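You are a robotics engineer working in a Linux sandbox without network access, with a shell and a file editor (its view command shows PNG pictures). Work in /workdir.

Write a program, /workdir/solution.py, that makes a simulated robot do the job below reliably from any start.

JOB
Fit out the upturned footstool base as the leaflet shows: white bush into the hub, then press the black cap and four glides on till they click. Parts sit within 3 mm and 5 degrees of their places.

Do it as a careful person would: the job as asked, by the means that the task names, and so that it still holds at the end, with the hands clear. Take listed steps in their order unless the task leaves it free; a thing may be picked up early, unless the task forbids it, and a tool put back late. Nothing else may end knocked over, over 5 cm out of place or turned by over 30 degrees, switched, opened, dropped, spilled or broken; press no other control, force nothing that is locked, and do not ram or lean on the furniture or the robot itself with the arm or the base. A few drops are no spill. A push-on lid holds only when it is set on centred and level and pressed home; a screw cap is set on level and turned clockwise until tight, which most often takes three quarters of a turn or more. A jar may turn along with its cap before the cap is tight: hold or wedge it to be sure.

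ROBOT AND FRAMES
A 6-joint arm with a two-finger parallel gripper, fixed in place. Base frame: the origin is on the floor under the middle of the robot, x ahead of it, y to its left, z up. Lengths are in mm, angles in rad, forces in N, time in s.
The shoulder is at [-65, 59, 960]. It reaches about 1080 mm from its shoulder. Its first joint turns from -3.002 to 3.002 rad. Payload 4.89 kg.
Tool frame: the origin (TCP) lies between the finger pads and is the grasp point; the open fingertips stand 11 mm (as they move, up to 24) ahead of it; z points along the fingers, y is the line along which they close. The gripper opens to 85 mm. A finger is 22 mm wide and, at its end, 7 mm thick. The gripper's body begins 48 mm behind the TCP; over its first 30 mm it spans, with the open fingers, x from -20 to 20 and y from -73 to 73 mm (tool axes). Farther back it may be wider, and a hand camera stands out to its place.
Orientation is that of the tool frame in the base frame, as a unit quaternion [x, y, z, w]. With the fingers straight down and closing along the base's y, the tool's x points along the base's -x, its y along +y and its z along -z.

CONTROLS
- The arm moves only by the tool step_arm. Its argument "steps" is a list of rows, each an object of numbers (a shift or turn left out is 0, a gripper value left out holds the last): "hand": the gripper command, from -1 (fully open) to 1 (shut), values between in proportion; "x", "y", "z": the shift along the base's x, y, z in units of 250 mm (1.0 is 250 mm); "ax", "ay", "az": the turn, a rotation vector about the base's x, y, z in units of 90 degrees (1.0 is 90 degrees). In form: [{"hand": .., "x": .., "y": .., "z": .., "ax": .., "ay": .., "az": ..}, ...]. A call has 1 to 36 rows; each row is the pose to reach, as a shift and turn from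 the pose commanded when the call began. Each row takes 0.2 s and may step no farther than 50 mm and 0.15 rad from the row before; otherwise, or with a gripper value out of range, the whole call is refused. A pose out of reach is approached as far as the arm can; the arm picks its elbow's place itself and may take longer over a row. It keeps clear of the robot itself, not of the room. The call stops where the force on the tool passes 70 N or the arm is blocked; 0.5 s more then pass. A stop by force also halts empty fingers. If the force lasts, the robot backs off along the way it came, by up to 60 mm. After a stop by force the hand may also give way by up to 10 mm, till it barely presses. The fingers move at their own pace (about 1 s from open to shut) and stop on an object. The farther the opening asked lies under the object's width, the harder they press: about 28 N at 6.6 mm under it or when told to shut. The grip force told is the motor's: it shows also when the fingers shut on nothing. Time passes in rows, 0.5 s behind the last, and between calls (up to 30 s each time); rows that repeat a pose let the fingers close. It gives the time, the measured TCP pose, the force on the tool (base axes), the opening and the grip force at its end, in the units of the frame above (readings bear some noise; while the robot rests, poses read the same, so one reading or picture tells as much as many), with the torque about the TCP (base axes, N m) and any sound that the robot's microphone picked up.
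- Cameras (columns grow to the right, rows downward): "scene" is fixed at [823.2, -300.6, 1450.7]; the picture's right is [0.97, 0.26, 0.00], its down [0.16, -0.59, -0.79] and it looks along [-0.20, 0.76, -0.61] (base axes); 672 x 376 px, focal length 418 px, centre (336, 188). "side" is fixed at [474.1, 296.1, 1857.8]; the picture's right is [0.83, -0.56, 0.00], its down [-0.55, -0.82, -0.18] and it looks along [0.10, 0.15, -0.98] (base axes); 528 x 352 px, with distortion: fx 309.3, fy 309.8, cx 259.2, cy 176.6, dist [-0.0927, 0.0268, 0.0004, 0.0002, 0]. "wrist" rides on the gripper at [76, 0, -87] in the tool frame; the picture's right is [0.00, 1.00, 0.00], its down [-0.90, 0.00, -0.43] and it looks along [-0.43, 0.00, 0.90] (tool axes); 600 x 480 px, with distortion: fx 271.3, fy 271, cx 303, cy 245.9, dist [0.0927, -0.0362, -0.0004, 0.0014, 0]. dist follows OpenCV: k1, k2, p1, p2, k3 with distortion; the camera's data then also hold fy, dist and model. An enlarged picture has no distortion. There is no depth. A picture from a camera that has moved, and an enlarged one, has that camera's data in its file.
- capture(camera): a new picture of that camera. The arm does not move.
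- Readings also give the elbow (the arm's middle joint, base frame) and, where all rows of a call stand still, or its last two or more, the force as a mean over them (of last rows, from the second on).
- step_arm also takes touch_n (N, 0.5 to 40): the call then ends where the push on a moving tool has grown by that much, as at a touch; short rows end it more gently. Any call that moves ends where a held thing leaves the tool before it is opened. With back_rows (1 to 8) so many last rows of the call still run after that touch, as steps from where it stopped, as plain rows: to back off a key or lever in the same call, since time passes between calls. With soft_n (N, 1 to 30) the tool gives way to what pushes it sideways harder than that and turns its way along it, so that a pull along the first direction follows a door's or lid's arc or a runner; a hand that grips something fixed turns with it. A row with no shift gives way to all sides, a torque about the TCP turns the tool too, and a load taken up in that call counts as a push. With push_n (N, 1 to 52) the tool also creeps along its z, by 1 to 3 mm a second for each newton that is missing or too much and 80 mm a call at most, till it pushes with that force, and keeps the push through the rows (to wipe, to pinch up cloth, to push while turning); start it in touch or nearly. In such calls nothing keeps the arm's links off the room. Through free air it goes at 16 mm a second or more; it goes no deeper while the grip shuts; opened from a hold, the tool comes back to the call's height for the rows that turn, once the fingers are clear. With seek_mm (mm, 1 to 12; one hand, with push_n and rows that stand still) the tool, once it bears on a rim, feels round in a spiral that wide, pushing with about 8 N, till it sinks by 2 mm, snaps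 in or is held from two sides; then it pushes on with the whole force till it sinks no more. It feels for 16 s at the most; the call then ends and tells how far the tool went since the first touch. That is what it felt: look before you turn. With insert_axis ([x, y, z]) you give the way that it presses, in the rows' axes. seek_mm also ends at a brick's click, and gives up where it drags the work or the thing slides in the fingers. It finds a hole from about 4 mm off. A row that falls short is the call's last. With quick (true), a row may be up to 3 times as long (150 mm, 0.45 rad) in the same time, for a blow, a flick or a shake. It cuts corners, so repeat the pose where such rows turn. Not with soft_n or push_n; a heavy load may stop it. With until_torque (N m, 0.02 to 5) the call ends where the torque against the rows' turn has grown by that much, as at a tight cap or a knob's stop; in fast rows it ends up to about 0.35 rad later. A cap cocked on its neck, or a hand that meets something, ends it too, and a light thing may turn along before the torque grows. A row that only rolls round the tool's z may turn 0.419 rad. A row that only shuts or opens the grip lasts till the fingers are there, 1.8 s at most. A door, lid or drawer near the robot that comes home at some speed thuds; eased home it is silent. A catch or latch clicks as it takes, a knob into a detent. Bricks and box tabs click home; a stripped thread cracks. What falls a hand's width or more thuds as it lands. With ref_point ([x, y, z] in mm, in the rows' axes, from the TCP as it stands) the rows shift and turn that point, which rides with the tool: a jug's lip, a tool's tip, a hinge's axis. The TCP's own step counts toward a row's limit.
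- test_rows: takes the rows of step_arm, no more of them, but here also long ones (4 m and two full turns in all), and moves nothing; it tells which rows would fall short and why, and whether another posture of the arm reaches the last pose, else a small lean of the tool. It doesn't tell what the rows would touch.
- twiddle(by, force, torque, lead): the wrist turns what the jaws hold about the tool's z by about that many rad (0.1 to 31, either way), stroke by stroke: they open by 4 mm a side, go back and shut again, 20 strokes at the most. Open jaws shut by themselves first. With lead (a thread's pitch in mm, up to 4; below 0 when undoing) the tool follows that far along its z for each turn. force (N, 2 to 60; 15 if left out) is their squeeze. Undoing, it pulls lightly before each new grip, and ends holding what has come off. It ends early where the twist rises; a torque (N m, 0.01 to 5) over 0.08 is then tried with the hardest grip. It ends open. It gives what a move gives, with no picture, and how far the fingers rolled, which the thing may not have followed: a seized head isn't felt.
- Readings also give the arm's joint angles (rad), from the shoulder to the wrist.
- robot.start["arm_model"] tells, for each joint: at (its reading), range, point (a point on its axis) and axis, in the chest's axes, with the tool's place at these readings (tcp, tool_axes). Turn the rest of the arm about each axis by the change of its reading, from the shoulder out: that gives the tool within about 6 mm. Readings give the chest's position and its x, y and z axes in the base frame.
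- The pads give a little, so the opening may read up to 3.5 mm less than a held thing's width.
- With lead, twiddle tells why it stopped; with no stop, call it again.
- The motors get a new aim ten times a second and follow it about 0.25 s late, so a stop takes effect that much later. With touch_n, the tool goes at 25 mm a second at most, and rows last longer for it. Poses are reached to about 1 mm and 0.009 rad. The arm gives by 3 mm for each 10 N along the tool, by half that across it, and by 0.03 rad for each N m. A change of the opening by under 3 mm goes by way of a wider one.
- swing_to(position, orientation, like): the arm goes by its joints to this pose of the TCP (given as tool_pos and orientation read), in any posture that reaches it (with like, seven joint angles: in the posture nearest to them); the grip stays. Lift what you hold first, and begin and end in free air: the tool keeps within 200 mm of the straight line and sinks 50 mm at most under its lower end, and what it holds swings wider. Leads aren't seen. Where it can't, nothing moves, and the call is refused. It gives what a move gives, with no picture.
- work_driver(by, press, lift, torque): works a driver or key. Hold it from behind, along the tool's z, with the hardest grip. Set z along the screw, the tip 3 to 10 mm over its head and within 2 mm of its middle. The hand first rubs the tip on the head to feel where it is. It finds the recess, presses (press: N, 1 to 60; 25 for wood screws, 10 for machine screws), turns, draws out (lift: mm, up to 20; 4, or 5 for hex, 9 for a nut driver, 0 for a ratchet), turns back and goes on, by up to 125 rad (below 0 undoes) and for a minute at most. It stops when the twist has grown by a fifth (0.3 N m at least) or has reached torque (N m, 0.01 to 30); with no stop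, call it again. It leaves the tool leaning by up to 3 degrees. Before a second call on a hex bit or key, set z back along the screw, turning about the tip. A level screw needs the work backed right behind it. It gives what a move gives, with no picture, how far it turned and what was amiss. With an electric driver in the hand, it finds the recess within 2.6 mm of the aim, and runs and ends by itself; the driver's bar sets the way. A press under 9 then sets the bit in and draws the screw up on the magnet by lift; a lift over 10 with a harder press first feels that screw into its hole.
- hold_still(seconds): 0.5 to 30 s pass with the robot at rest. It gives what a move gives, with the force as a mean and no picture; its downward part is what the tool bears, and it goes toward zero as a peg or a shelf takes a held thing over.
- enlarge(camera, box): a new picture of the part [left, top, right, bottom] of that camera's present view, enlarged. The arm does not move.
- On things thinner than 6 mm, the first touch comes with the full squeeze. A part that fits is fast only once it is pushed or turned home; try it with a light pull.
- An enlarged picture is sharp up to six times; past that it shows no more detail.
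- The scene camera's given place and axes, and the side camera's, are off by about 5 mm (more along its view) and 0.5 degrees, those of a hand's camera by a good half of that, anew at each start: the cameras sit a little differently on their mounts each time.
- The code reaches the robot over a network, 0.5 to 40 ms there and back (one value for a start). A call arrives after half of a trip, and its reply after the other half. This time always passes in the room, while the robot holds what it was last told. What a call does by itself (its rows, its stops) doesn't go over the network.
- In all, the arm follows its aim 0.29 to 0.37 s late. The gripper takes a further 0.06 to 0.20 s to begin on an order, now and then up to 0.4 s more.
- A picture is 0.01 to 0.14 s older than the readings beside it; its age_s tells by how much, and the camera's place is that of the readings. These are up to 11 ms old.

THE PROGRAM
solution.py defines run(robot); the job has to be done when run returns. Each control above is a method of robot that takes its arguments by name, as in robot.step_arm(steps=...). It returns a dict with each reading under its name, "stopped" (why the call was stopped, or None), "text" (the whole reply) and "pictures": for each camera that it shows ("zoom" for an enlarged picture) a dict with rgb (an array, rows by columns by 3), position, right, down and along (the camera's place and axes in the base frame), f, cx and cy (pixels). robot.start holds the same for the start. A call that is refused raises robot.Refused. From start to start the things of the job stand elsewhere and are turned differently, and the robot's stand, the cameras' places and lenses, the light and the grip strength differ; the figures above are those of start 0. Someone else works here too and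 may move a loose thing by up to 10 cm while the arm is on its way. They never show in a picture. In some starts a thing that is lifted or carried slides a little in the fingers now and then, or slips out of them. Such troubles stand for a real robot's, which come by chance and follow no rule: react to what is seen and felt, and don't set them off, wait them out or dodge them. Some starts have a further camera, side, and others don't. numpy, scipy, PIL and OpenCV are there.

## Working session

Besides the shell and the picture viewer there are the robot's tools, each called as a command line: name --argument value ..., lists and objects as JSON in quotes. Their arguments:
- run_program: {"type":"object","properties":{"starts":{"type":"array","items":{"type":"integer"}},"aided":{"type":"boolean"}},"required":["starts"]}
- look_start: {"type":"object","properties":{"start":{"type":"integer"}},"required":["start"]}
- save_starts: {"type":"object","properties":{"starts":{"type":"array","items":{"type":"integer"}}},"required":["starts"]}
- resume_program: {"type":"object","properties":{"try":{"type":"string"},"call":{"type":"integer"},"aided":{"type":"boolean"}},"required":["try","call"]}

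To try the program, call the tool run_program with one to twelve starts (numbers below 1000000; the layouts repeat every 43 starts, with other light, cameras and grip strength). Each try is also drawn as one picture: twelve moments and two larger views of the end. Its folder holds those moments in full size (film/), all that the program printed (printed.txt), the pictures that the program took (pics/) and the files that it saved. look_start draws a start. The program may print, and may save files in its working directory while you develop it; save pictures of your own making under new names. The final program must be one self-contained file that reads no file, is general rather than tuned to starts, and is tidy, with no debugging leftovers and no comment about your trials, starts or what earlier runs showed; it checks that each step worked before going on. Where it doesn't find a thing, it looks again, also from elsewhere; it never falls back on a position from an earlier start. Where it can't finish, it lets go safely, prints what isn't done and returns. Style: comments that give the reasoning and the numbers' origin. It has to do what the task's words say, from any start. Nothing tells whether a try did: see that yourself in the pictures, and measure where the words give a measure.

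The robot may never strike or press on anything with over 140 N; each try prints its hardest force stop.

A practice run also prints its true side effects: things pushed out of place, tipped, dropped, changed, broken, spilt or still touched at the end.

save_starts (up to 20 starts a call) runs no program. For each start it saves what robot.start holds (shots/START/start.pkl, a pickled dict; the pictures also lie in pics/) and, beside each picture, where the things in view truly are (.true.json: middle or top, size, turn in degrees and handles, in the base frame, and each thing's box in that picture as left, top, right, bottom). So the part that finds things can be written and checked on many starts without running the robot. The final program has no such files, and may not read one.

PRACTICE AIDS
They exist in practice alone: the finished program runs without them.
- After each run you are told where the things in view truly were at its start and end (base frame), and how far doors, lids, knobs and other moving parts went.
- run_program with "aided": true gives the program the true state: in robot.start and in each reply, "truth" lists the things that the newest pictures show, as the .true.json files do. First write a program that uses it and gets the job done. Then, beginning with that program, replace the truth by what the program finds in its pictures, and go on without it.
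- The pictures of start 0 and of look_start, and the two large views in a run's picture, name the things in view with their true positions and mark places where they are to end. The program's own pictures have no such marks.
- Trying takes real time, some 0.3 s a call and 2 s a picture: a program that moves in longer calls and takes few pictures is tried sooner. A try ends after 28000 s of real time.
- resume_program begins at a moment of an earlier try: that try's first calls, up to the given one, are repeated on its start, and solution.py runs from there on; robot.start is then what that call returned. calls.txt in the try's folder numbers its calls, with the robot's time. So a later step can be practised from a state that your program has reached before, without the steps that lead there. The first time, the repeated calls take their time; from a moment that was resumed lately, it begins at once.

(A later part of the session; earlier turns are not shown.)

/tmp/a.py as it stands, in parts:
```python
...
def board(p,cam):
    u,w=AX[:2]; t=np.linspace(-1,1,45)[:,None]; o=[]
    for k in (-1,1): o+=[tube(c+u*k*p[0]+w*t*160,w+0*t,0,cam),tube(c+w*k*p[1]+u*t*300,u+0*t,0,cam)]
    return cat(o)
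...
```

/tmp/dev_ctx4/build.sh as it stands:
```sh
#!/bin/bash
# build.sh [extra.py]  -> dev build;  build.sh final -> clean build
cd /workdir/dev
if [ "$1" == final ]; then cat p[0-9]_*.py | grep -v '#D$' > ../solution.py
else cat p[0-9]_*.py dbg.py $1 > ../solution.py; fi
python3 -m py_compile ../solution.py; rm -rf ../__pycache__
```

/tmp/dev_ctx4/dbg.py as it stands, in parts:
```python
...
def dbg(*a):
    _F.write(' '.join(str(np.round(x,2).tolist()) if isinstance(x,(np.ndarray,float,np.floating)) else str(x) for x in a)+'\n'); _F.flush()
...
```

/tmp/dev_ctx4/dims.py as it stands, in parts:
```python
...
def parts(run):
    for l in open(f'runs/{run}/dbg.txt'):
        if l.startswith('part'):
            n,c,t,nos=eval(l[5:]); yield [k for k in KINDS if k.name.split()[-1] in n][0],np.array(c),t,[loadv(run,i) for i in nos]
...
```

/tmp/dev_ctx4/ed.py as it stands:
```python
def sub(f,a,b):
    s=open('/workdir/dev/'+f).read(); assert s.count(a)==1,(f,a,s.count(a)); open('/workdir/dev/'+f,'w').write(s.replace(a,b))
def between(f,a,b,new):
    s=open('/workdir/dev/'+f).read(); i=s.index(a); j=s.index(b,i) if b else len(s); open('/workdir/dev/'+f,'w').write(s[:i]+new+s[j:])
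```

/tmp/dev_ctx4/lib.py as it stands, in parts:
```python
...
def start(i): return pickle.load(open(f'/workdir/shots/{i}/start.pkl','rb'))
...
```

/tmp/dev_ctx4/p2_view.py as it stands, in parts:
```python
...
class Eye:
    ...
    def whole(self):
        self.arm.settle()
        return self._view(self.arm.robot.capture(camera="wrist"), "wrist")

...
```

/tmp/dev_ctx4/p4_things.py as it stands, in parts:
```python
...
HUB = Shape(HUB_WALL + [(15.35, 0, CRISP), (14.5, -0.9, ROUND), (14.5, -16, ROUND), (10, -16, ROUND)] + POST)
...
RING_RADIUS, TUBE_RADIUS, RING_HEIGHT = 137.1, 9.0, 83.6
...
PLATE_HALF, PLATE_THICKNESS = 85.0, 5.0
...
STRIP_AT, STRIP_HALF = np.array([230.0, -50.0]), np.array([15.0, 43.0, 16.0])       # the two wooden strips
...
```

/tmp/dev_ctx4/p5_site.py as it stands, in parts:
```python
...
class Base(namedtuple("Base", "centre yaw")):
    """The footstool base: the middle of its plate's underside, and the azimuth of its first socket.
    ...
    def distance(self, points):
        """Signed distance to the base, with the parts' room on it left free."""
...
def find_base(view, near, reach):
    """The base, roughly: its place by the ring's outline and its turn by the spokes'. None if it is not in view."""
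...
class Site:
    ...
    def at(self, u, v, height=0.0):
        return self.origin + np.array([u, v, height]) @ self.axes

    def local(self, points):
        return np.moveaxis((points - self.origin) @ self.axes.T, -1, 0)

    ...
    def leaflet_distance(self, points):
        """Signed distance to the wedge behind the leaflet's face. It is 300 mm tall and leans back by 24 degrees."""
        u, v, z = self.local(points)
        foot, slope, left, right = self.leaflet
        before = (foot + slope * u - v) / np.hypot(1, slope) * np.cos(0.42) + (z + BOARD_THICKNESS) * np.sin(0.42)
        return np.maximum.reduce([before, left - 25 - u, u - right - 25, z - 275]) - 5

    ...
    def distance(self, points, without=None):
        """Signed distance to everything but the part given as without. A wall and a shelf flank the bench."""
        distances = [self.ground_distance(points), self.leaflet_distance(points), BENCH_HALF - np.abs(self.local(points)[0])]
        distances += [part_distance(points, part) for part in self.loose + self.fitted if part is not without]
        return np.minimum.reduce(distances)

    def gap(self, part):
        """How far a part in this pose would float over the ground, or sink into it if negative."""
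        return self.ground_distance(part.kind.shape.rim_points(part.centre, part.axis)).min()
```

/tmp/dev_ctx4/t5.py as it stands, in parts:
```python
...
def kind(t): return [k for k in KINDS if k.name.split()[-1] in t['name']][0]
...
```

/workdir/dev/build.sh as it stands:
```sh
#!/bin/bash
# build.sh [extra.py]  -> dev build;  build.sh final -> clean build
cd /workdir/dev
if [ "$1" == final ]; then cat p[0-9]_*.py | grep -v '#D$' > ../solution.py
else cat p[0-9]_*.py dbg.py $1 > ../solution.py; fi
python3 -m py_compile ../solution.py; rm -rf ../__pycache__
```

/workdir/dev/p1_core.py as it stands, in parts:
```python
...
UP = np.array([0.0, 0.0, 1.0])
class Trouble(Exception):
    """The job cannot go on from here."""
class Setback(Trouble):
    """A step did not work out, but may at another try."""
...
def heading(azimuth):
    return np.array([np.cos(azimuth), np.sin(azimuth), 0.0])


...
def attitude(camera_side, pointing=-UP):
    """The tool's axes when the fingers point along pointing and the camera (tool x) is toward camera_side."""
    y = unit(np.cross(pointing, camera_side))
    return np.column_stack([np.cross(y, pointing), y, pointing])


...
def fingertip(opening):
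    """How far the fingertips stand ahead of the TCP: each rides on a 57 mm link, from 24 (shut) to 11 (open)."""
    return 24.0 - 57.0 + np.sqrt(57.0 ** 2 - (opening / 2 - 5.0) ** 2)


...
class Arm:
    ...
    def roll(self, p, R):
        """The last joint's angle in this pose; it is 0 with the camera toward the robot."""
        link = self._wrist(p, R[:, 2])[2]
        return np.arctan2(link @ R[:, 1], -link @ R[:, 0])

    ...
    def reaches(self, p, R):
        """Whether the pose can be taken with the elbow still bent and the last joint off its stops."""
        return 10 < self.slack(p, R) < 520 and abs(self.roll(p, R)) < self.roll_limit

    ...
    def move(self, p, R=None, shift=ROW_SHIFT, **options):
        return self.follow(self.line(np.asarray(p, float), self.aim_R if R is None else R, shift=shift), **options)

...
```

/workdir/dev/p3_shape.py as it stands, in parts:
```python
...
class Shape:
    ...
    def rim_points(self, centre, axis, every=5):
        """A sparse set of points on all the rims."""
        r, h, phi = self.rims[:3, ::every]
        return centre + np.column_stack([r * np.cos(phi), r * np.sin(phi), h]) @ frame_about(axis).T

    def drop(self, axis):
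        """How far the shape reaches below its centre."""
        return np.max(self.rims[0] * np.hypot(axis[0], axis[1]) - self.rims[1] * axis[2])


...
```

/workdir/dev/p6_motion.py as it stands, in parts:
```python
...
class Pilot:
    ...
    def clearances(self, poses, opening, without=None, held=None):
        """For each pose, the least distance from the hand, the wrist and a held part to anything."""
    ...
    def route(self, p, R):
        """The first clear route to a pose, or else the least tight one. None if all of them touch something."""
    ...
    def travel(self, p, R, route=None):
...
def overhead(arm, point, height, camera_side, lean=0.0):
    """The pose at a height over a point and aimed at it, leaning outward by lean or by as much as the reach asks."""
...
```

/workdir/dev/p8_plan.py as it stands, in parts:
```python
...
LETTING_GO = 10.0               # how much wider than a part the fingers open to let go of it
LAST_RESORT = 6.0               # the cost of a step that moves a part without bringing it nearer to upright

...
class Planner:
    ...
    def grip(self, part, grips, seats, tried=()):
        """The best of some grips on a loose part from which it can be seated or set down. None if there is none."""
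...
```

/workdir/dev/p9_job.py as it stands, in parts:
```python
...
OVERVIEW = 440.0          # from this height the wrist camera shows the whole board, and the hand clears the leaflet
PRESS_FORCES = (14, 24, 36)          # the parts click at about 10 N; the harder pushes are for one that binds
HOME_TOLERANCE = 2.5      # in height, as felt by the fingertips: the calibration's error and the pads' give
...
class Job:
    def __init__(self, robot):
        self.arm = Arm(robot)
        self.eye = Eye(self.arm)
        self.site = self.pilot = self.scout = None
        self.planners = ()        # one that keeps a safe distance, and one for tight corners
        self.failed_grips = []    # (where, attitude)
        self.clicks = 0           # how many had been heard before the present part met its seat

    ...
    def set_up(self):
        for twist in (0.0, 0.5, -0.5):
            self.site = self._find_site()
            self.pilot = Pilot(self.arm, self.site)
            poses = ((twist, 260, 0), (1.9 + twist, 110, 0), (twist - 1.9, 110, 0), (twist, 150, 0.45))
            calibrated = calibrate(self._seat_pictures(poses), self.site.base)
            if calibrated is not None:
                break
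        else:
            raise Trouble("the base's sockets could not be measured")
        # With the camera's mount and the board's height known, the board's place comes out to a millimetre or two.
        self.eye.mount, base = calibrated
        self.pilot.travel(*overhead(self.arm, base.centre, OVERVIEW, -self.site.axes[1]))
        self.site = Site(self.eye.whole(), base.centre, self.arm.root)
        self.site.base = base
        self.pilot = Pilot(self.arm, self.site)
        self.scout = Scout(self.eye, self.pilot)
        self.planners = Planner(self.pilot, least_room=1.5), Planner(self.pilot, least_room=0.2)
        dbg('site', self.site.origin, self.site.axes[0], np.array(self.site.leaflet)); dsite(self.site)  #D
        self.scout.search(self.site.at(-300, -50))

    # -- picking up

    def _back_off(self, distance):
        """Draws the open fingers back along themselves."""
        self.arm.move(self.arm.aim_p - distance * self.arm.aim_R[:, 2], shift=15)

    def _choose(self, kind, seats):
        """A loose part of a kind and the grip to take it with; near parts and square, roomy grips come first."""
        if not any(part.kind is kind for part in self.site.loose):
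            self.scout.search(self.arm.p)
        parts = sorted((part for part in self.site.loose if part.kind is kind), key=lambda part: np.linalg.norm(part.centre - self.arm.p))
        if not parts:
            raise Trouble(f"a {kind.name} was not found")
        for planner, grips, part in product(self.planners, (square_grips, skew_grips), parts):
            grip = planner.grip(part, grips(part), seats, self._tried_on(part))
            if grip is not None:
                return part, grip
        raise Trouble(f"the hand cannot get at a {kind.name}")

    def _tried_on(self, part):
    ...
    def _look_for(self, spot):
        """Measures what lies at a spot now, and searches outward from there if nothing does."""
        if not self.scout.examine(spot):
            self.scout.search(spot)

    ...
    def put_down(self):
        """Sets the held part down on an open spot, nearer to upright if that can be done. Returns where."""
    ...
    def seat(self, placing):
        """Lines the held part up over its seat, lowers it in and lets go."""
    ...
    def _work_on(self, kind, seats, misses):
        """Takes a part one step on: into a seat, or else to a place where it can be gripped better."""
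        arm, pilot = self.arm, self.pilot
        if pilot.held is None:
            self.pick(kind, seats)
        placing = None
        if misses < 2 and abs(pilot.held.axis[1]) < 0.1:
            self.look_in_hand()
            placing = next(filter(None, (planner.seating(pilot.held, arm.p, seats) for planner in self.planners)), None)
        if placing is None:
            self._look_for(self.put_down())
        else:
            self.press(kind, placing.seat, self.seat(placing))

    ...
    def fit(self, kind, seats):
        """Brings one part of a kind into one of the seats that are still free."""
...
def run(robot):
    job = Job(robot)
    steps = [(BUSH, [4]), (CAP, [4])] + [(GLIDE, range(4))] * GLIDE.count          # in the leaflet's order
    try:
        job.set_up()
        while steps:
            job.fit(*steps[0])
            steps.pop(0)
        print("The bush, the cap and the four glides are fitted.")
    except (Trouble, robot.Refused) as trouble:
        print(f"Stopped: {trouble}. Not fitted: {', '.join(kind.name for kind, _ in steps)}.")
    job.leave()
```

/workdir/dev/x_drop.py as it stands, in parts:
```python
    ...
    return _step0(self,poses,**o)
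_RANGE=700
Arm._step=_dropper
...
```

run_program --starts '[2,3,4,5,7,11]' --aided true

```text
start 2: the program ran to its end; ended at 856 s after 549 calls; force stops 0; side effects: none; picture: runs/019_start2/film.png
truly, at the start (base frame, mm): white hub bush middle [470.0, 494.0, 763.0], turned 13.0 degrees; black post cap middle [974.0, 301.0, 758.0], turned -86.0 degrees; grey foot glide middle [453.0, 648.0, 751.0], turned -169.0 degrees; grey foot glide middle [622.0, 657.0, 762.0], turned -41.0 degrees; grey foot glide middle [853.0, 295.0, 762.0], turned -99.0 degrees; grey foot glide middle [898.0, 365.0, 762.0], turned -22.0 degrees
truly, at the end (base frame, mm): white hub bush middle [665.0, 410.0, 822.0], turned 1.0 degrees; black post cap middle [665.0, 410.0, 841.0], turned -74.0 degrees; grey foot glide middle [528.0, 410.0, 847.0], turned -123.0 degrees; grey foot glide middle [665.0, 547.0, 847.0], turned 166.0 degrees; grey foot glide middle [665.0, 273.0, 847.0], turned -90.0 degrees; grey foot glide middle [802.0, 410.0, 847.0], turned -15.0 degrees; footstool base middle [665.0, 410.0, 799.0], turned -45.0 degrees; footstool job board middle [665.0, 410.0, 753.0], turned -45.0 degrees; footstool leaflet middle [942.0, 575.0, 873.0], turned -52.0 degrees
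The bush, the cap and the four glides are fitted.

start 3: the program ran to its end; ended at 1038 s after 641 calls; force stops 0; side effects: none; picture: runs/019_start3/film.png
truly, at the start (base frame, mm): white hub bush middle [328.0, 400.0, 763.0], turned -69.0 degrees; black post cap middle [835.0, 121.0, 758.0], turned -13.0 degrees; grey foot glide middle [433.0, 492.0, 762.0], turned 119.0 degrees; grey foot glide middle [573.0, 554.0, 762.0], turned 122.0 degrees; grey foot glide middle [716.0, 108.0, 762.0], turned -66.0 degrees; grey foot glide middle [753.0, 12.0, 762.0], turned 120.0 degrees
truly, at the end (base frame, mm): white hub bush middle [629.0, 304.0, 822.0], turned -93.0 degrees; black post cap middle [630.0, 304.0, 842.0], turned 9.0 degrees; grey foot glide middle [492.0, 304.0, 847.0], turned 105.0 degrees; grey foot glide middle [629.0, 441.0, 847.0], turned 106.0 degrees; grey foot glide middle [766.0, 304.0, 847.0], turned -10.0 degrees; grey foot glide middle [629.0, 167.0, 847.0], turned 84.0 degrees; footstool base middle [629.0, 304.0, 799.0], turned -45.0 degrees; footstool job board middle [629.0, 304.0, 753.0], turned -45.0 degrees
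The bush, the cap and the four glides are fitted.

start 4: the program ran to its end; ended at 289 s after 160 calls; force stops 0; side effects: none; picture: runs/019_start4/film.png
truly, at the start (base frame, mm): white hub bush middle [553.0, 529.0, 763.0], turned -178.0 degrees; black post cap middle [882.0, 162.0, 758.0], turned 30.0 degrees; grey foot glide middle [486.0, 474.0, 762.0], turned 16.0 degrees; grey foot glide middle [356.0, 462.0, 762.0], turned 134.0 degrees; grey foot glide middle [802.0, 112.0, 762.0], turned 69.0 degrees; grey foot glide middle [791.0, 170.0, 762.0], turned 180.0 degrees; footstool base middle [629.0, 304.0, 799.0], turned -45.0 degrees; footstool job board middle [629.0, 304.0, 753.0], turned -45.0 degrees
truly, at the end (base frame, mm): white hub bush middle [738.0, 391.0, 763.0], turned 34.0 degrees; black post cap middle [882.0, 162.0, 758.0], turned 30.0 degrees; grey foot glide middle [486.0, 474.0, 762.0], turned 16.0 degrees; grey foot glide middle [356.0, 462.0, 762.0], turned 134.0 degrees; grey foot glide middle [802.0, 112.0, 762.0], turned 69.0 degrees; grey foot glide middle [791.0, 170.0, 762.0], turned 180.0 degrees; footstool leaflet middle [862.0, 536.0, 873.0], turned -39.0 degrees; footstool base middle [629.0, 304.0, 799.0], turned -45.0 degrees; footstool job board middle [629.0, 304.0, 753.0], turned -45.0 degrees
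Stopped: the hand cannot get at a white bush. Not fitted: white bush, black cap, glide, glide, glide, glide.

start 5: the program ran to its end; ended at 444 s after 244 calls; force stops 0; side effects: none; picture: runs/019_start5/film.png
truly, at the start (base frame, mm): white hub bush middle [488.0, 648.0, 763.0], turned 95.0 degrees; black post cap middle [822.0, 323.0, 758.0], turned -10.0 degrees; grey foot glide middle [392.0, 682.0, 762.0], turned 18.0 degrees; grey foot glide middle [454.0, 716.0, 762.0], turned -31.0 degrees; grey foot glide middle [703.0, 310.0, 762.0], turned 144.0 degrees; grey foot glide middle [723.0, 174.0, 762.0], turned -58.0 degrees
truly, at the end (base frame, mm): white hub bush middle [657.0, 550.0, 763.0], turned 107.0 degrees; black post cap middle [822.0, 323.0, 758.0], turned -10.0 degrees; grey foot glide middle [392.0, 682.0, 762.0], turned 18.0 degrees; grey foot glide middle [454.0, 716.0, 762.0], turned -31.0 degrees; grey foot glide middle [703.0, 310.0, 762.0], turned 144.0 degrees; grey foot glide middle [723.0, 174.0, 762.0], turned -58.0 degrees; footstool leaflet middle [751.0, 678.0, 873.0], turned -47.0 degrees; footstool base middle [559.0, 445.0, 799.0], turned -45.0 degrees; footstool job board middle [559.0, 445.0, 753.0], turned -45.0 degrees
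Stopped: the hand cannot get at a white bush. Not fitted: white bush, black cap, glide, glide, glide, glide.

start 7: the program ran to its end; ended at 1025 s after 571 calls; force stops 0; side effects: none; picture: runs/019_start7/film.png
truly, at the start (base frame, mm): white hub bush middle [564.0, 559.0, 763.0], turned 161.0 degrees; black post cap middle [891.0, 291.0, 758.0], turned -35.0 degrees; grey foot glide middle [480.0, 433.0, 762.0], turned 139.0 degrees; grey foot glide middle [518.0, 619.0, 762.0], turned -176.0 degrees; grey foot glide middle [739.0, 117.0, 762.0], turned -169.0 degrees; grey foot glide middle [956.0, 283.0, 762.0], turned 140.0 degrees
truly, at the end (base frame, mm): white hub bush middle [578.0, 594.0, 763.0], turned 149.0 degrees; black post cap middle [891.0, 291.0, 758.0], turned -35.0 degrees; grey foot glide middle [480.0, 433.0, 762.0], turned 139.0 degrees; grey foot glide middle [518.0, 619.0, 762.0], turned -176.0 degrees; grey foot glide middle [739.0, 117.0, 762.0], turned -169.0 degrees; grey foot glide middle [956.0, 283.0, 762.0], turned 140.0 degrees; footstool base middle [700.0, 375.0, 799.0], turned -45.0 degrees; footstool leaflet middle [934.0, 579.0, 873.0], turned -42.0 degrees; footstool job board middle [700.0, 375.0, 753.0], turned -45.0 degrees
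Stopped: a white bush could not be fitted. Not fitted: white bush, black cap, glide, glide, glide, glide.

start 11: the program ran to its end; ended at 774 s after 507 calls; force stops 0; side effects: none; picture: runs/019_start11/film.png
truly, at the start (base frame, mm): white hub bush middle [559.0, 713.0, 763.0], turned -5.0 degrees; black post cap middle [873.0, 286.0, 758.0], turned -70.0 degrees; grey foot glide middle [357.0, 510.0, 762.0], turned -74.0 degrees; grey foot glide middle [374.0, 592.0, 762.0], turned 94.0 degrees; grey foot glide middle [680.0, 198.0, 762.0], turned -75.0 degrees; grey foot glide middle [816.0, 209.0, 762.0], turned -80.0 degrees
truly, at the end (base frame, mm): white hub bush middle [630.0, 446.0, 822.0], turned -17.0 degrees; black post cap middle [629.0, 446.0, 841.0], turned -44.0 degrees; grey foot glide middle [492.0, 446.0, 847.0], turned -91.0 degrees; grey foot glide middle [629.0, 583.0, 847.0], turned -164.0 degrees; grey foot glide middle [766.0, 446.0, 847.0], turned 126.0 degrees; grey foot glide middle [629.0, 309.0, 847.0], turned -62.0 degrees; footstool base middle [629.0, 446.0, 799.0], turned -45.0 degrees; footstool leaflet middle [807.0, 715.0, 873.0], turned -41.0 degrees; footstool job board middle [629.0, 445.0, 753.0], turned -45.0 degrees
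The bush, the cap and the four glides are fitted.
```

```bash
cd /workdir; for s in 2 3 4 5 7 11; do echo "== $s"; grep -E '^(DROP|SETB)' runs/019_start$s/dbg.txt | uniq -c | cut -c1-130 | head -14; done
```

```text
== 2
      1 DROP black cap from [71, 32, 163] to [([205, 93, 7], 0)]
      1 SETBACK the arm was stopped on its way (dropped for the test)
      1 DROP glide from [102, 103, 174] to [([169, 75, 11], 0)]
      1 SETBACK the arm was stopped on its way (dropped for the test)
      1 SETBACK no glide is in the seat
      1 DROP glide from [-113, 110, 153] to [([-226, 229, -1], 57), ([169, 75, 11], 0)]
      1 SETBACK the arm was stopped on its way (dropped for the test)
      1 SETBACK no glide is in the seat
      1 DROP glide from [-162, 75, 141] to [([-272, 6, 11], 180), ([-226, 229, -1], 57), ([169, 75, 11], 0)]
      1 SETBACK the arm was stopped on its way (dropped for the test)
== 3
      1 DROP white bush from [-119, -64, 161] to [([-181, -81, 12], 0)]
      1 SETBACK the arm was stopped on its way (dropped for the test)
      1 DROP black cap from [139, 9, 160] to [([207, 10, 7], 0)]
      1 SETBACK the arm was stopped on its way (dropped for the test)
      1 DROP glide from [118, -92, 148] to [([186, -103, 13], 95)]
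      1 SETBACK the arm was stopped on its way (dropped for the test)
      1 SETBACK no glide is in the seat
      1 DROP glide from [228, -109, 100] to [([186, -103, 13], 95), ([263, -113, 10], 57)]
      1 SETBACK the arm was stopped on its way (dropped for the test)
== 4
      1 SETBACK the white bush is not where it was
      1 DROP white bush from [-9, 9, 171] to [([15, 139, 11], 180)]
      1 SETBACK the arm was stopped on its way (dropped for the test)
      1 SETBACK no white bush is in the seat
== 5
      1 SETBACK the white bush was not gripped
      1 DROP white bush from [0, 1, 134] to [([28, 177, 9], 143)]
      1 SETBACK the arm was stopped on its way (dropped for the test)
      1 SETBACK no white bush is in the seat
      1 DROP white bush from [-95, 116, 162] to [([-5, 144, 11], 180)]
      1 SETBACK the arm was stopped on its way (dropped for the test)
== 7
      1 DROP white bush from [-65, 15, 168] to [([-156, 4, 12], 180)]
      1 SETBACK the arm was stopped on its way (dropped for the test)
      1 SETBACK the white bush is not where it was
      1 DROP white bush from [-242, 68, 50] to [([-241, 69, 12], 180)]
      1 SETBACK the arm was stopped on its way (dropped for the test)
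      1 SETBACK the white bush was not gripped
      1 DROP white bush from [-244, 69, 49] to [([-243, 69, 12], 180)]
      1 SETBACK the arm was stopped on its way (dropped for the test)
== 11
      1 SETBACK the black cap was not gripped
      1 DROP black cap from [181, 100, 57] to [([217, 122, 7], 0)]
      1 SETBACK the arm was stopped on its way (dropped for the test)
      1 DROP black cap from [207, 115, 125] to [([208, 116, 7], 0)]
      1 SETBACK the arm was stopped on its way (dropped for the test)
      1 DROP glide from [100, -91, 174] to [([175, -132, 10], 57)]
      1 SETBACK the arm was stopped on its way (dropped for the test)
      1 SETBACK no glide is in the seat
      1 DROP glide from [-187, 15, 120] to [([-263, -79, 11], 180), ([175, -132, 10], 57)]
      1 SETBACK the arm was stopped on its way (dropped for the test)
```

```bash
cd /workdir; grep -v -E '^(spots| swung| insp)' runs/019_start7/dbg.txt | tail -n +12 | cut -c1-170 | sed -n '1,75p'
```

```text
 grip 39.8 [-0.05, 0.12, -0.11] 31.0
 hand 44 0.88 moved [-0.6, -0.38, 0.63] 0.0 tilt 0.0 TRUE  bush d=[1.2, 0.1, -0.8] tilt 0
DROP white bush from [-65, 15, 168] to [([-156, 4, 12], 180)]
PRINT Trying again: the arm was stopped on its way (dropped for the test)
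SETBACK the arm was stopped on its way (dropped for the test)
PRINT The white bush has left the fingers.
   both white bush [593.43, 488.22, 762.32] 179.8 0.94 396.5 TRUE  bush d=[0.4, 0.2, -0.7] tilt 180
PICK white bush [593.43, 488.22, 762.82] tilt 180.0 lean 15.0 cam -0.26 held [5.56, 0.0, 12.75] [0.26, 0.0, 0.97] 56.0
 pre 50 0.0 [-1.15, 0.64, -1.05] TRUE  bush d=[31.3, 37.9, -1.2] tilt 180
   both white bush [561.72, 451.09, 762.27] 179.78 0.95 404.5 TRUE  bush d=[0.7, 0.1, -0.7] tilt 180
PRINT Trying again: the white bush is not where it was
SETBACK the white bush is not where it was
PICK white bush [561.72, 451.09, 762.82] tilt 180.0 lean 15.0 cam -0.26 held [5.56, 0.0, 12.75] [0.26, 0.0, 0.97] 56.0
 pre 55 0.95 [-0.14, -0.45, 0.02] TRUE  bush d=[0.6, -0.4, -0.2] tilt 180
 at True [0.1, -0.27, -0.16] [0.8, -0.1, 0.3] None
 grip 39.2 [0.02, 0.22, 0.11] 31.0
 hand 56 0.84 moved [0.02, 0.29, 0.42] 0.0 tilt 180.0 TRUE  bush d=[0.4, -0.6, -0.3] tilt 180
PUT [578.58, 593.87, 767.4] tilt 165.0 lean 0.0
 down [0.71, -0.09, 0.2] [0.2, 0.2, -0.4] None
   both white bush [575.33, 595.05, 761.98] 179.83 0.9 340.0 TRUE  bush d=[0.3, 0.0, -1.0] tilt 180
PICK white bush [575.33, 595.05, 762.82] tilt 180.0 lean 0.0 cam -0.0 held [-0.0, 0.0, 11.62] [0.0, 0.0, 1.0] 56.0
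 pre 59 0.96 [0.28, -0.18, 0.14] TRUE  bush d=[0.6, -0.1, -0.0] tilt 180
 at True [0.35, 0.33, 0.14] [1.0, 0.1, -1.1] None
 grip 39.3 [-0.06, 0.03, 0.16] 30.7
 hand 60 0.87 moved [-0.39, 0.36, 1.01] 0.0 tilt 180.0 TRUE  bush d=[0.1, 0.0, -0.5] tilt 180
PUT [578.58, 593.87, 762.82] tilt 180.0 lean 0.0
 down [0.1, -0.14, -0.11] [-0.2, 0.4, 0.7] None
   both white bush [579.05, 594.25, 762.0] 179.76 0.94 356.0 TRUE  bush d=[1.0, 0.3, -1.0] tilt 180
PICK white bush [579.05, 594.25, 762.82] tilt 180.0 lean 0.0 cam -0.0 held [-0.0, 0.0, 11.62] [0.0, 0.0, 1.0] 56.0
 pre 63 0.94 [-0.02, 0.17, -0.08] TRUE  bush d=[1.0, 0.4, -0.3] tilt 180
 at True [-0.21, -0.42, 0.44] [-0.6, 0.2, 0.6] None
 grip 38.8 [0.03, 0.0, -0.19] 29.9
 hand 64 0.86 moved [-0.25, 0.24, 0.68] 0.0 tilt 180.0 TRUE  bush d=[0.7, 0.1, -0.4] tilt 180
PUT [578.58, 593.87, 763.06] tilt 180.0 lean 0.0
DROP white bush from [-242, 68, 50] to [([-241, 69, 12], 180)]
PRINT Trying again: the arm was stopped on its way (dropped for the test)
SETBACK the arm was stopped on its way (dropped for the test)
PRINT The white bush has left the fingers.
   both white bush [579.5, 594.37, 762.37] 179.72 0.98 429.5 TRUE  bush d=[0.5, 0.4, -0.6] tilt 180
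PICK white bush [579.5, 594.37, 762.82] tilt 180.0 lean 0.0 cam -0.0 held [-0.0, 0.0, 11.62] [0.0, 0.0, 1.0] 56.0
 pre 68 0.95 [-0.16, -0.22, 0.02] TRUE  bush d=[0.3, 0.1, -0.2] tilt 180
 at True [-0.76, -0.19, -1.26] [0.3, 0.6, 0.8] None
 grip 39.6 [0.07, 0.09, 0.1] 30.8
 hand 69 0.88 moved [-0.49, 0.11, 0.65] 0.0 tilt 180.0 TRUE  bush d=[0.5, -0.4, -1.1] tilt 180
PUT [578.58, 593.87, 762.82] tilt 180.0 lean 0.0
 down [0.34, -0.57, -0.25] [0.5, 0.4, -0.5] None
   both white bush [579.02, 593.41, 762.33] 179.65 0.95 386.0 TRUE  bush d=[1.0, -0.6, -0.7] tilt 180
PICK white bush [579.02, 593.41, 762.82] tilt 180.0 lean 0.0 cam -0.0 held [-0.0, 0.0, 11.62] [0.0, 0.0, 1.0] 56.0
 pre 72 0.96 [0.02, 0.12, -0.06] TRUE  bush d=[1.0, -0.5, -0.2] tilt 180
 at True [0.05, 0.29, -0.36] [-0.1, 0.3, -0.3] None
 grip 38.1 [0.12, 0.04, 0.03] 30.6
 hand 73 0.88 moved [0.11, 0.37, 0.45] 0.0 tilt 180.0 TRUE  bush d=[0.8, -0.3, -0.8] tilt 180
PUT [578.58, 593.87, 762.82] tilt 180.0 lean 0.0
 down [-0.44, -0.33, 0.15] [0.7, -0.3, 0.0] None
   both white bush [578.62, 593.36, 762.29] 179.86 0.96 389.5 TRUE  bush d=[0.6, 0.4, -0.7] tilt 180
PICK white bush [578.62, 593.36, 762.82] tilt 180.0 lean 0.0 cam -0.0 held [-0.0, 0.0, 11.62] [0.0, 0.0, 1.0] 56.0
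 pre 76 0.94 [-0.09, 0.18, -0.09] TRUE  bush d=[0.5, 0.5, -0.3] tilt 180
 at True [-0.3, -0.46, -0.26] [-0.7, -0.5, -0.6] None
 grip 39.5 [0.11, -0.07, 0.08] 30.9
 lift [-0.62, 0.74, 31.96] 0.3 [0.0, 0.1, 0.1] stopped in row 8: the held thing left the tool; the commande
   both white bush [581.43, 593.64, 761.98] 179.77 0.93 348.0 TRUE  bush d=[0.4, -0.4, -1.0] tilt 180
PRINT Trying again: the white bush was not gripped
SETBACK the white bush was not gripped
PICK white bush [581.43, 593.64, 762.82] tilt 180.0 lean 0.0 cam -0.0 held [-0.0, 0.0, 11.62] [0.0, 0.0, 1.0] 56.0
 pre 79 0.95 [-0.24, -0.12, -0.03] TRUE  bush d=[0.2, -0.5, -0.2] tilt 180
 at True [-0.05, 0.18, 1.04] [0.5, 0.0, 0.4] None
 grip 39.2 [-0.27, 0.02, 0.07] 30.0
 hand 80 0.89 moved [-0.17, 0.71, 1.01] 0.0 tilt 180.0 TRUE  bush d=[0.1, -0.3, -0.3] tilt 180
PUT [578.58, 593.87, 763.43] tilt 180.0 lean 0.0
 down [0.2, -0.46, -0.21] [-0.7, -0.7, 0.2] None
   both white bush [578.67, 593.47, 761.83] 179.62 0.95 379.0 TRUE  bush d=[0.7, 0.5, -1.2] tilt 180
PICK white bush [578.67, 593.47, 762.82] tilt 180.0 lean 0.0 cam -0.0 held [-0.0, 0.0, 11.62] [0.0, 0.0, 1.0] 56.0
 pre 83 0.94 [-0.21, -0.15, -0.01] TRUE  bush d=[0.5, 0.3, -0.2] tilt 180
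 at True [-0.31, -0.21, 0.44] [0.5, 0.6, -0.1] None
 grip 39.3 [0.12, 0.32, 0.07] 30.6
```

```bash
cd /workdir/dev; grep -c "left the tool" ../runs/019*/dbg.txt | tr '\n' ' '; python3 - <<'E'
from ed import *
sub('p8_plan.py','LAST_RESORT = 6.0               # the cost of a step that moves a part without bringing it nearer to upright','LAST_RESORT = 20.0              # the cost of moving a part without bringing it nearer to upright: over any other')
sub('p5_site.py','''    def gap(self, part):''','''    def base_can_go(self, place):
        """Whether the base can go straight to a place without coming near a part, a strip or the leaflet."""
        strips = [self.at(side * STRIP_AT[0] + u * STRIP_HALF[0], STRIP_AT[1] + v * STRIP_HALF[1], PLATE_THICKNESS)
                  for side, u, v in product((-1, 1), (-1, 1), np.linspace(-1, 1, 9))]
        things = np.concatenate([strips] + [part.kind.shape.rim_points(part.centre, part.axis) for part in self.loose])
        shifts = np.linspace(0, 1, 15)[:, None, None] * (place - self.base.centre)
        gaps = self.base.distance(things - shifts)
        balls = self.base._replace(centre=place).balls()
        return np.all(gaps >= np.minimum(6, gaps[0] - 1)) and np.min(self.leaflet_distance(balls[:, :3]) - balls[:, 3]) > 10

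    def gap(self, part):''')
sub('p9_job.py','''        raise Trouble(f"the hand cannot get at a {kind.name}")
''','''        self._make_room(parts[0])
        raise Setback(f"the base was in the way of a {kind.name}")
''')
sub('p9_job.py','''    # -- picking up
''','''    def _find_base_again(self):
        """Checks the base's place from above. This is coarser than the calibration, so small differences do not count."""
        known = self.site.base
        for camera_side in (-self.site.axes[1], self.site.axes[0], -self.site.axes[0]):
            self.pilot.travel(*overhead(self.arm, known.centre, OVERVIEW, camera_side))
            found = find_base(self.eye.whole(), known.centre, 130)
            if found is not None:
                twist = (found.yaw - known.yaw + np.pi / 4) % (np.pi / 2) - np.pi / 4          # the sockets keep their numbers
                dbg('base again', found.centre, found.centre - known.centre, np.degrees(twist))  #D
                if np.linalg.norm(found.centre - known.centre) > 3 or abs(twist) > 0.03:
                    self.site.base = Base(found.centre, known.yaw + twist)
                return
        raise Trouble("the base was not found again")

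    # -- moving the base, for a part that has rolled under its ring or behind it

    def _shift_base(self, place):
        """Takes the base by its hub, with the fingers between the spokes, and carries it just clear of the board."""
        arm, base = self.arm, self.site.base
        p, shift = base.seat(4) + UP * (fingertip(2 * HUB.radius) - HUB_GRIP_DEPTH), place - base.centre
        R = min((attitude(heading(base.yaw + k * np.pi / 4)) for k in (1, 3, 5, 7)), key=lambda R: abs(arm.roll(p, R)))
        arm.opening = 2 * HUB.radius + 20
        self.pilot.travel(p + 60 * UP, R)
        if arm.move(p, shift=5, touch_n=6):
            arm.grip(2 * HUB.radius - 12)
            # The base weighs 17 N, under which the arm gives by about 6 of these 12 mm.
            if arm.move(p + 12 * UP, shift=2) and arm.holding:
                arm.move(p + shift + 12 * UP, shift=8, touch_n=10)
                dbg(' carried', arm.p - p - shift, arm.force, arm.width, str(arm.reply['stopped'])[:50])  #D
            arm.move([*arm.aim_p[:2], p[2] - 1], shift=2)
            self.site.base = base._replace(centre=base.centre + (arm.p - p) * [1, 1, 0])
            arm.grip(2 * HUB.radius + 20)
        arm.move(arm.aim_p + 60 * UP, shift=15)
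        self._find_base_again()

    def _make_room(self, part):
        """Shifts the base away from a part, keeping its middle well within the board."""
        site = self.site

        def worth(place):
            return min(np.linalg.norm(part.centre - place), RING_RADIUS + 130) - 0.2 * np.linalg.norm(place - site.base.centre)

        places = sorted((site.at(u, v) for u in range(-120, 121, 20) for v in range(-100, 81, 20)), key=worth, reverse=True)
        place = next((place for place in places if worth(place) > worth(site.base.centre) + 15 and site.base_can_go(place)), None)
        on_plate = part.centre[2] - part.kind.shape.drop(part.axis) > site.origin[2] + PLATE_THICKNESS / 2
        dbg('ROOM', site.local(part.centre), place is not None and site.local(place), on_plate)  #D
        if place is None or on_plate:
            raise Trouble(f"the hand cannot get at a {part.kind.name}")
        self._shift_base(place)
        self.site.loose = [other for other in site.loose if other is not part]
        self._look_for(part.centre)

    def put_base_back(self):
        """Returns whether the base stands where it stood at first."""
        for _ in range(3):
            if np.linalg.norm(self.site.base.centre - self.base_home) > 10 and self.site.base_can_go(self.base_home):
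                self._shift_base(self.base_home)
        return np.linalg.norm(self.site.base.centre - self.base_home) <= 10

    # -- picking up
''')
sub('p9_job.py','''        self.site.base = base
''','''        self.site.base, self.base_home = base, base.centre
''')
sub('p9_job.py','self.site = self.pilot = self.scout = None','self.site = self.pilot = self.scout = self.base_home = None')
sub('p9_job.py','''PRESS_FORCES =''','''HUB_GRIP_DEPTH = 24.0     # how far down the hub the fingertips go, which keeps them over the spokes
PRESS_FORCES =''')
sub('p9_job.py','''            self._look_for(self.put_down())
''','''            spot = self.put_down()
            if misses >= 2:
                self._find_base_again()
            self._look_for(spot)
''')
sub('p9_job.py','''            job.fit(*steps[0])
            steps.pop(0)
''','''            job.fit(*steps[0])
            steps.pop(0)
            job.put_base_back()
''')
E
sed -i 's/^_RANGE=700/_RANGE=600/' x_drop.py; ./build.sh x_drop.py; grep -n "DROP" ../runs/019_start4/dbg.txt | head -2; tail -3 ../runs/019_start4/calls.txt;  tail -3 ../runs/019_start5/calls.txt; cat t5.py | head -30
```

```text
../runs/019_start11/dbg.txt:0 ../runs/019_start2/dbg.txt:0 ../runs/019_start3/dbg.txt:0 ../runs/019_start4/dbg.txt:0 ../runs/019_start5/dbg.txt:0 ../runs/019_start7/dbg.txt:1 44:DROP white bush from [-9, 9, 171] to [([15, 139, 11], 180)]
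158 254.7 s hold_still
159 254.7 s enlarge
160 289.4 s step_arm
242 409.0 s hold_still
243 409.0 s enlarge
244 443.7 s step_arm
from t3 import *
class FakeRobot:
    def __init__(s,i): s.start=start(i)
run=sys.argv[1]; i=int(run.split('start')[1]); S=site_of(run); arm=Arm(FakeRobot(i)); pilot=Pilot(arm,S); P=Planner(pilot)
T=truth(run)
def kind(t): return [k for k in KINDS if k.name.split()[-1] in t['name']][0]
S.loose=[Part(kind(t),np.array(t['centre']),leaning(np.radians(t['tilt']),1.0)) for t in T]
S.loose=[p._replace(centre=p.centre-UP*S.gap(p)) for p in S.loose]
for part in S.loose:
    t0=time.time(); seats=[0,1,2,3] if part.kind is GLIDE else [4]
    g=P.grip(part,seats); t1=time.time()
    if g is None: print(part.kind.name,'none',t1-t0); continue
    held=in_tool(part,g.p,g.R); s=P.seating(held,part.centre,seats); t2=time.time()
    d=s or P.putting_down(held,P.free_spots(part),part)
    print(part.kind.name,S.local(part.centre).round(),'tilt',np.degrees(angle_between(part.axis,UP)).round(),'lean',np.degrees(angle_between(g.R[:,2],-UP)).round(),'cam',g.R[2,0].round(2),'held',held.centre,held.axis,round(g.opening),'|',d.seat,round(d.cost,2),S.local(d.centre).round(),np.degrees(angle_between(d.R@held.axis,UP)).round(),'t %.1f %.1f %.1f'%(t1-t0,t2-t1,time.time()-t2))
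    if s: R,tip=P.pressing(part.kind,s.seat,26*(part.kind is BUSH)); print('     press',np.degrees(angle_between(R[:,2],-UP)).round(),tip,(R@tip).round(1))
```

```bash
cd /workdir/dev; cat > x_resume.py <<'E'


_run=run
def run(robot):
    r=robot.hold_still(seconds=0.5)
    best=None
    for n in range(0,44):
        try: s=_pk.load(open('/workdir/shots/%d/start.pkl'%n,'rb'))
        except Exception: continue
        w=robot.capture(camera='wrist')['pictures']['wrist'] if best is None else w
        d=abs(s['pictures']['wrist']['f']-w['f'])+abs(s['pictures']['wrist']['cx']-w['cx'])
        if best is None or d<best[0]: best=d,s
    s=best[1]; s.update({k:v for k,v in r.items() if k!='pictures'}); s['pictures']['wrist']=w
    s['pictures']={'wrist':w,'scene':robot.capture(camera='scene')['pictures']['scene']}
    robot.start=s
    _run(robot)
_print=print
def print(*a):
    dbg('PRINT',*a)
    if not str(a[0]).startswith(('Trying','The glide has','The white','The black')): _print(*a)
E
./build.sh x_resume.py
```

```text
(no output)
```

resume_program --try "019_start4" --call 160 --aided true

```text
start 4: the program ran to its end; ended at 917 s after 391 calls; force stops 0; side effects: none; picture: runs/020_start4/film.png
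truly, at the start (base frame, mm): white hub bush middle [553.0, 529.0, 763.0], turned -178.0 degrees; black post cap middle [882.0, 162.0, 758.0], turned 30.0 degrees; grey foot glide middle [486.0, 474.0, 762.0], turned 16.0 degrees; grey foot glide middle [356.0, 462.0, 762.0], turned 134.0 degrees; grey foot glide middle [802.0, 112.0, 762.0], turned 69.0 degrees; grey foot glide middle [791.0, 170.0, 762.0], turned 180.0 degrees; footstool base middle [629.0, 304.0, 799.0], turned -45.0 degrees; footstool job board middle [629.0, 304.0, 753.0], turned -45.0 degrees
truly, at the end (base frame, mm): white hub bush middle [629.0, 304.0, 822.0], turned -37.0 degrees; black post cap middle [629.0, 304.0, 841.0], turned 52.0 degrees; grey foot glide middle [630.0, 441.0, 847.0], turned 0.0 degrees; grey foot glide middle [492.0, 304.0, 847.0], turned 109.0 degrees; grey foot glide middle [629.0, 167.0, 847.0], turned 73.0 degrees; grey foot glide middle [766.0, 304.0, 847.0], turned -167.0 degrees; footstool base middle [629.0, 304.0, 799.0], turned -45.0 degrees; footstool job board middle [629.0, 304.0, 753.0], turned -45.0 degrees
The bush, the cap and the four glides are fitted.
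```

```bash
cd /workdir; grep -E '^(DROP|SETB|ROOM|base ag| carried|PICK|PUT| touch)' runs/020_start4/dbg.txt | cut -c1-150 | head -24
```

```text
PICK white bush [827.08, 396.3, 757.82] tilt 69.58 lean 41.0 cam -0.61 held [-3.75, 0.0, 22.99] [0.5, 0.0, -0.87] 56.0
SETBACK the white bush was not gripped
PICK white bush [827.36, 396.56, 757.84] tilt 69.7 lean 41.11 cam 0.61 held [3.75, 0.0, 22.99] [-0.5, 0.0, -0.87] 56.0
 touch [1.15, 1.64, -0.35] [-0.5, 0.2, 0.4] stopped in row 17: the force o 0
PICK black cap [881.4, 161.81, 758.51] tilt 0.0 lean 0.0 cam -0.0 held [0.0, 0.0, 18.81] [0.0, 0.0, -1.0] 47.9
 touch [-0.15, -0.73, 1.21] [0.5, 1.1, 1.5] stopped in row 9: the force on 0
PICK glide [789.96, 169.56, 762.51] tilt 0.0 lean 0.0 cam -0.0 held [0.0, 0.0, 21.71] [0.0, 0.0, -1.0] 40.9
 touch [0.41, 0.18, -0.09] [1.6, 0.1, 0.7] stopped in row 10: the force o 1
PICK glide [801.36, 111.01, 762.51] tilt 0.0 lean 0.0 cam -0.0 held [0.0, 0.0, 21.71] [0.0, 0.0, -1.0] 40.9
 touch [0.22, -0.69, 0.01] [1.3, 0.3, 0.2] stopped in row 10: the force o 1
PICK glide [485.32, 473.95, 762.51] tilt 0.0 lean 0.0 cam -0.0 held [0.0, 0.0, 21.71] [0.0, 0.0, -1.0] 40.9
 touch [0.27, -0.2, -0.29] [-0.4, -0.4, 0.2] stopped in row 10: the force o 1
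PICK glide [356.36, 461.73, 762.51] tilt 0.0 lean 0.0 cam -0.0 held [0.0, 0.0, 21.71] [0.0, 0.0, -1.0] 40.9
 touch [-0.63, -0.24, 0.01] [0.2, -0.9, 0.3] stopped in row 10: the force o 1
```

View /workdir/runs/020_start4/film.png

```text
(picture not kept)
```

```bash
cd /workdir/dev; cat > x_place.py <<'E'


import random as _r
_done=set(); _pick=Job.pick
def _npick(self,kind,seats):
    _pick(self,kind,seats)
    if kind.name in _done: return
    _done.add(kind.name); arm=self.arm; S=self.site
    for _ in range(200):
        c=_WHERE(S); R=attitude(heading(_r.uniform(0,7))); p=c-R@self.pilot.held.centre
        if arm.reaches(p,R) and self.pilot.clearances([(p,R)],55,held=self.pilot.held)[0]>5 and self.pilot.route(p,R): break
    else: return
    self.pilot.travel(p,R); keep=arm.opening; arm.grip(arm.width+12); arm.robot.hold_still(seconds=3); arm.move(p+60*UP); arm.grip(keep)
    T=[t for t in arm.robot.capture(camera='scene').get('truth',[]) if kind.name.split()[-1] in t['name']]
    T=[t for t in T if all(np.linalg.norm(x.centre-t['centre'])>8 for x in S.loose+S.fitted)]
    L=lambda x:np.round((np.array(x)-S.base.centre)@S.axes.T).astype(int).tolist()
    dbg('DROP',kind.name,'from',L(c),'to',[(L(t['centre']),t['tilt']) for t in T])
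    raise Setback('test drop')
Job.pick=_npick
def _WHERE(S):
    if _r.random()<0.5: return S.at(_r.uniform(-70,70),_r.uniform(150,190),_r.uniform(60,130))
    return S.base.centre+heading(_r.uniform(0,7))*_r.uniform(40,115)+UP*_r.uniform(50,130)
_print=print
def print(*a):
    dbg('PRINT',*a)
    if not str(a[0]).startswith(('Trying','The glide has','The white','The black')): _print(*a)
E
./build.sh x_place.py; rm -f ../runs/*/v*.pkl; cat > ev.sh <<'E'
#!/bin/bash
# ev.sh prefix : events
for d in /workdir/runs/$1*; do echo "== $(basename $d)"; grep -E '^(DROP|SETB|ROOM|base ag| carried| lift)' $d/dbg.txt | grep -v -E 'test' | uniq -c | sed 's/^ *1 //' | cut -c1-${W:-120} | head -${N:-22}; done
E
chmod +x ev.sh
```

```text
(no output)
```

run_program --starts '[4,5,7,12,14,18]' --aided true

```text
start 4: the program ran to its end; ended at 1033 s after 567 calls; force stops 0; side effects: none; picture: runs/021_start4/film.png
truly, at the start (base frame, mm): white hub bush middle [553.0, 529.0, 763.0], turned -178.0 degrees; black post cap middle [882.0, 162.0, 758.0], turned 30.0 degrees; grey foot glide middle [486.0, 474.0, 762.0], turned 16.0 degrees; grey foot glide middle [356.0, 462.0, 762.0], turned 134.0 degrees; grey foot glide middle [802.0, 112.0, 762.0], turned 69.0 degrees; grey foot glide middle [791.0, 170.0, 762.0], turned 180.0 degrees; footstool base middle [629.0, 304.0, 799.0], turned -45.0 degrees; footstool job board middle [629.0, 304.0, 753.0], turned -45.0 degrees
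truly, at the end (base frame, mm): white hub bush middle [507.0, 552.0, 763.0], turned -15.0 degrees; black post cap middle [882.0, 162.0, 758.0], turned 30.0 degrees; grey foot glide middle [486.0, 474.0, 762.0], turned 16.0 degrees; grey foot glide middle [356.0, 462.0, 762.0], turned 134.0 degrees; grey foot glide middle [802.0, 112.0, 762.0], turned 69.0 degrees; grey foot glide middle [791.0, 170.0, 762.0], turned 180.0 degrees
Stopped: a white bush could not be fitted. Not fitted: white bush, black cap, glide, glide, glide, glide.

start 5: the program ran to its end; ended at 1433 s after 783 calls; force stops 0; side effects: none; picture: runs/021_start5/film.png
truly, at the start (base frame, mm): white hub bush middle [488.0, 648.0, 763.0], turned 95.0 degrees; black post cap middle [822.0, 323.0, 758.0], turned -10.0 degrees; grey foot glide middle [392.0, 682.0, 762.0], turned 18.0 degrees; grey foot glide middle [454.0, 716.0, 762.0], turned -31.0 degrees; grey foot glide middle [703.0, 310.0, 762.0], turned 144.0 degrees; grey foot glide middle [723.0, 174.0, 762.0], turned -58.0 degrees
truly, at the end (base frame, mm): white hub bush middle [559.0, 444.0, 822.0], turned 120.0 degrees; black post cap middle [559.0, 445.0, 841.0], turned -126.0 degrees; grey foot glide middle [422.0, 445.0, 847.0], turned 2.0 degrees; grey foot glide middle [559.0, 582.0, 847.0], turned -44.0 degrees; grey foot glide middle [696.0, 445.0, 847.0], turned 27.0 degrees; grey foot glide middle [559.0, 308.0, 847.0], turned -44.0 degrees
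The bush, the cap and the four glides are fitted.

start 7: the program ran to its end; ended at 303 s after 178 calls; force stops 0; side effects: none; picture: runs/021_start7/film.png
truly, at the start (base frame, mm): white hub bush middle [564.0, 559.0, 763.0], turned 161.0 degrees; black post cap middle [891.0, 291.0, 758.0], turned -35.0 degrees; grey foot glide middle [480.0, 433.0, 762.0], turned 139.0 degrees; grey foot glide middle [518.0, 619.0, 762.0], turned -176.0 degrees; grey foot glide middle [739.0, 117.0, 762.0], turned -169.0 degrees; grey foot glide middle [956.0, 283.0, 762.0], turned 140.0 degrees
truly, at the end (base frame, mm): white hub bush middle [700.0, 375.0, 822.0], turned 96.0 degrees; black post cap middle [723.0, 303.0, 763.0], turned 28.0 degrees; grey foot glide middle [480.0, 433.0, 762.0], turned 139.0 degrees; grey foot glide middle [518.0, 619.0, 762.0], turned -176.0 degrees; grey foot glide middle [739.0, 117.0, 762.0], turned -169.0 degrees; grey foot glide middle [956.0, 283.0, 762.0], turned 140.0 degrees; footstool base middle [700.0, 375.0, 799.0], turned -45.0 degrees; footstool job board middle [700.0, 375.0, 753.0], turned -45.0 degrees; footstool leaflet middle [934.0, 579.0, 873.0], turned -42.0 degrees
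Stopped: the hand cannot get at a black cap. Not fitted: black cap, glide, glide, glide, glide.

start 12: the program ran to its end; ended at 705 s after 354 calls; force stops 0; side effects: none; picture: runs/021_start12/film.png
truly, at the start (base frame, mm): white hub bush middle [617.0, 645.0, 763.0], turned -155.0 degrees; black post cap middle [776.0, 270.0, 758.0], turned -139.0 degrees; grey foot glide middle [442.0, 381.0, 751.0], turned -129.0 degrees; grey foot glide middle [380.0, 484.0, 762.0], turned 75.0 degrees; grey foot glide middle [856.0, 330.0, 762.0], turned -75.0 degrees; grey foot glide middle [896.0, 292.0, 762.0], turned 0.0 degrees
truly, at the end (base frame, mm): white hub bush middle [806.0, 483.0, 763.0], turned 138.0 degrees; black post cap middle [776.0, 270.0, 758.0], turned -139.0 degrees; grey foot glide middle [442.0, 381.0, 751.0], turned -129.0 degrees; grey foot glide middle [380.0, 484.0, 762.0], turned 75.0 degrees; grey foot glide middle [856.0, 330.0, 762.0], turned -75.0 degrees; grey foot glide middle [896.0, 292.0, 762.0], turned 0.0 degrees; footstool leaflet middle [930.0, 596.0, 873.0], turned -38.0 degrees; footstool base middle [665.0, 410.0, 799.0], turned -45.0 degrees; footstool job board middle [665.0, 410.0, 753.0], turned -45.0 degrees
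Stopped: a white bush could not be fitted. Not fitted: white bush, black cap, glide, glide, glide, glide.

start 14: the program ran to its end; ended at 1734 s after 912 calls; force stops 0; side effects: none; picture: runs/021_start14/film.png
truly, at the start (base frame, mm): white hub bush middle [515.0, 663.0, 763.0], turned 113.0 degrees; black post cap middle [895.0, 287.0, 758.0], turned -118.0 degrees; grey foot glide middle [441.0, 580.0, 762.0], turned -148.0 degrees; grey foot glide middle [525.0, 551.0, 762.0], turned -74.0 degrees; grey foot glide middle [852.0, 339.0, 762.0], turned -151.0 degrees; grey foot glide middle [804.0, 217.0, 762.0], turned 120.0 degrees
truly, at the end (base frame, mm): white hub bush middle [601.0, 346.0, 822.0], turned 52.0 degrees; black post cap middle [601.0, 346.0, 841.0], turned 172.0 degrees; grey foot glide middle [601.0, 483.0, 847.0], turned -156.0 degrees; grey foot glide middle [745.0, 572.0, 750.0], turned 2.0 degrees; grey foot glide middle [738.0, 346.0, 847.0], turned -152.0 degrees; grey foot glide middle [601.0, 209.0, 847.0], turned 127.0 degrees; footstool leaflet middle [889.0, 574.0, 873.0], turned -50.0 degrees; footstool base middle [601.0, 346.0, 799.0], turned -45.0 degrees; footstool job board middle [629.0, 375.0, 753.0], turned -45.0 degrees
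Stopped: the hand cannot get at a glide. Not fitted: glide.

start 18: the program ran to its end; ended at 2359 s after 1264 calls; force stops 0; side effects: none; picture: runs/021_start18/film.png
truly, at the start (base frame, mm): white hub bush middle [552.0, 627.0, 763.0], turned 137.0 degrees; black post cap middle [758.0, 311.0, 758.0], turned 83.0 degrees; grey foot glide middle [501.0, 710.0, 762.0], turned -109.0 degrees; grey foot glide middle [573.0, 677.0, 762.0], turned -151.0 degrees; grey foot glide middle [878.0, 239.0, 751.0], turned -105.0 degrees; grey foot glide middle [897.0, 312.0, 762.0], turned -103.0 degrees
truly, at the end (base frame, mm): white hub bush middle [614.0, 488.0, 822.0], turned 109.0 degrees; black post cap middle [615.0, 488.0, 841.0], turned -179.0 degrees; grey foot glide middle [478.0, 488.0, 847.0], turned -125.0 degrees; grey foot glide middle [625.0, 411.0, 766.0], turned 26.0 degrees; grey foot glide middle [615.0, 625.0, 847.0], turned 16.0 degrees; grey foot glide middle [614.0, 351.0, 847.0], turned -90.0 degrees; footstool base middle [615.0, 488.0, 799.0], turned -45.0 degrees; footstool job board middle [700.0, 516.0, 753.0], turned -45.0 degrees
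Stopped: the hand cannot get at a glide. Not fitted: glide.
```

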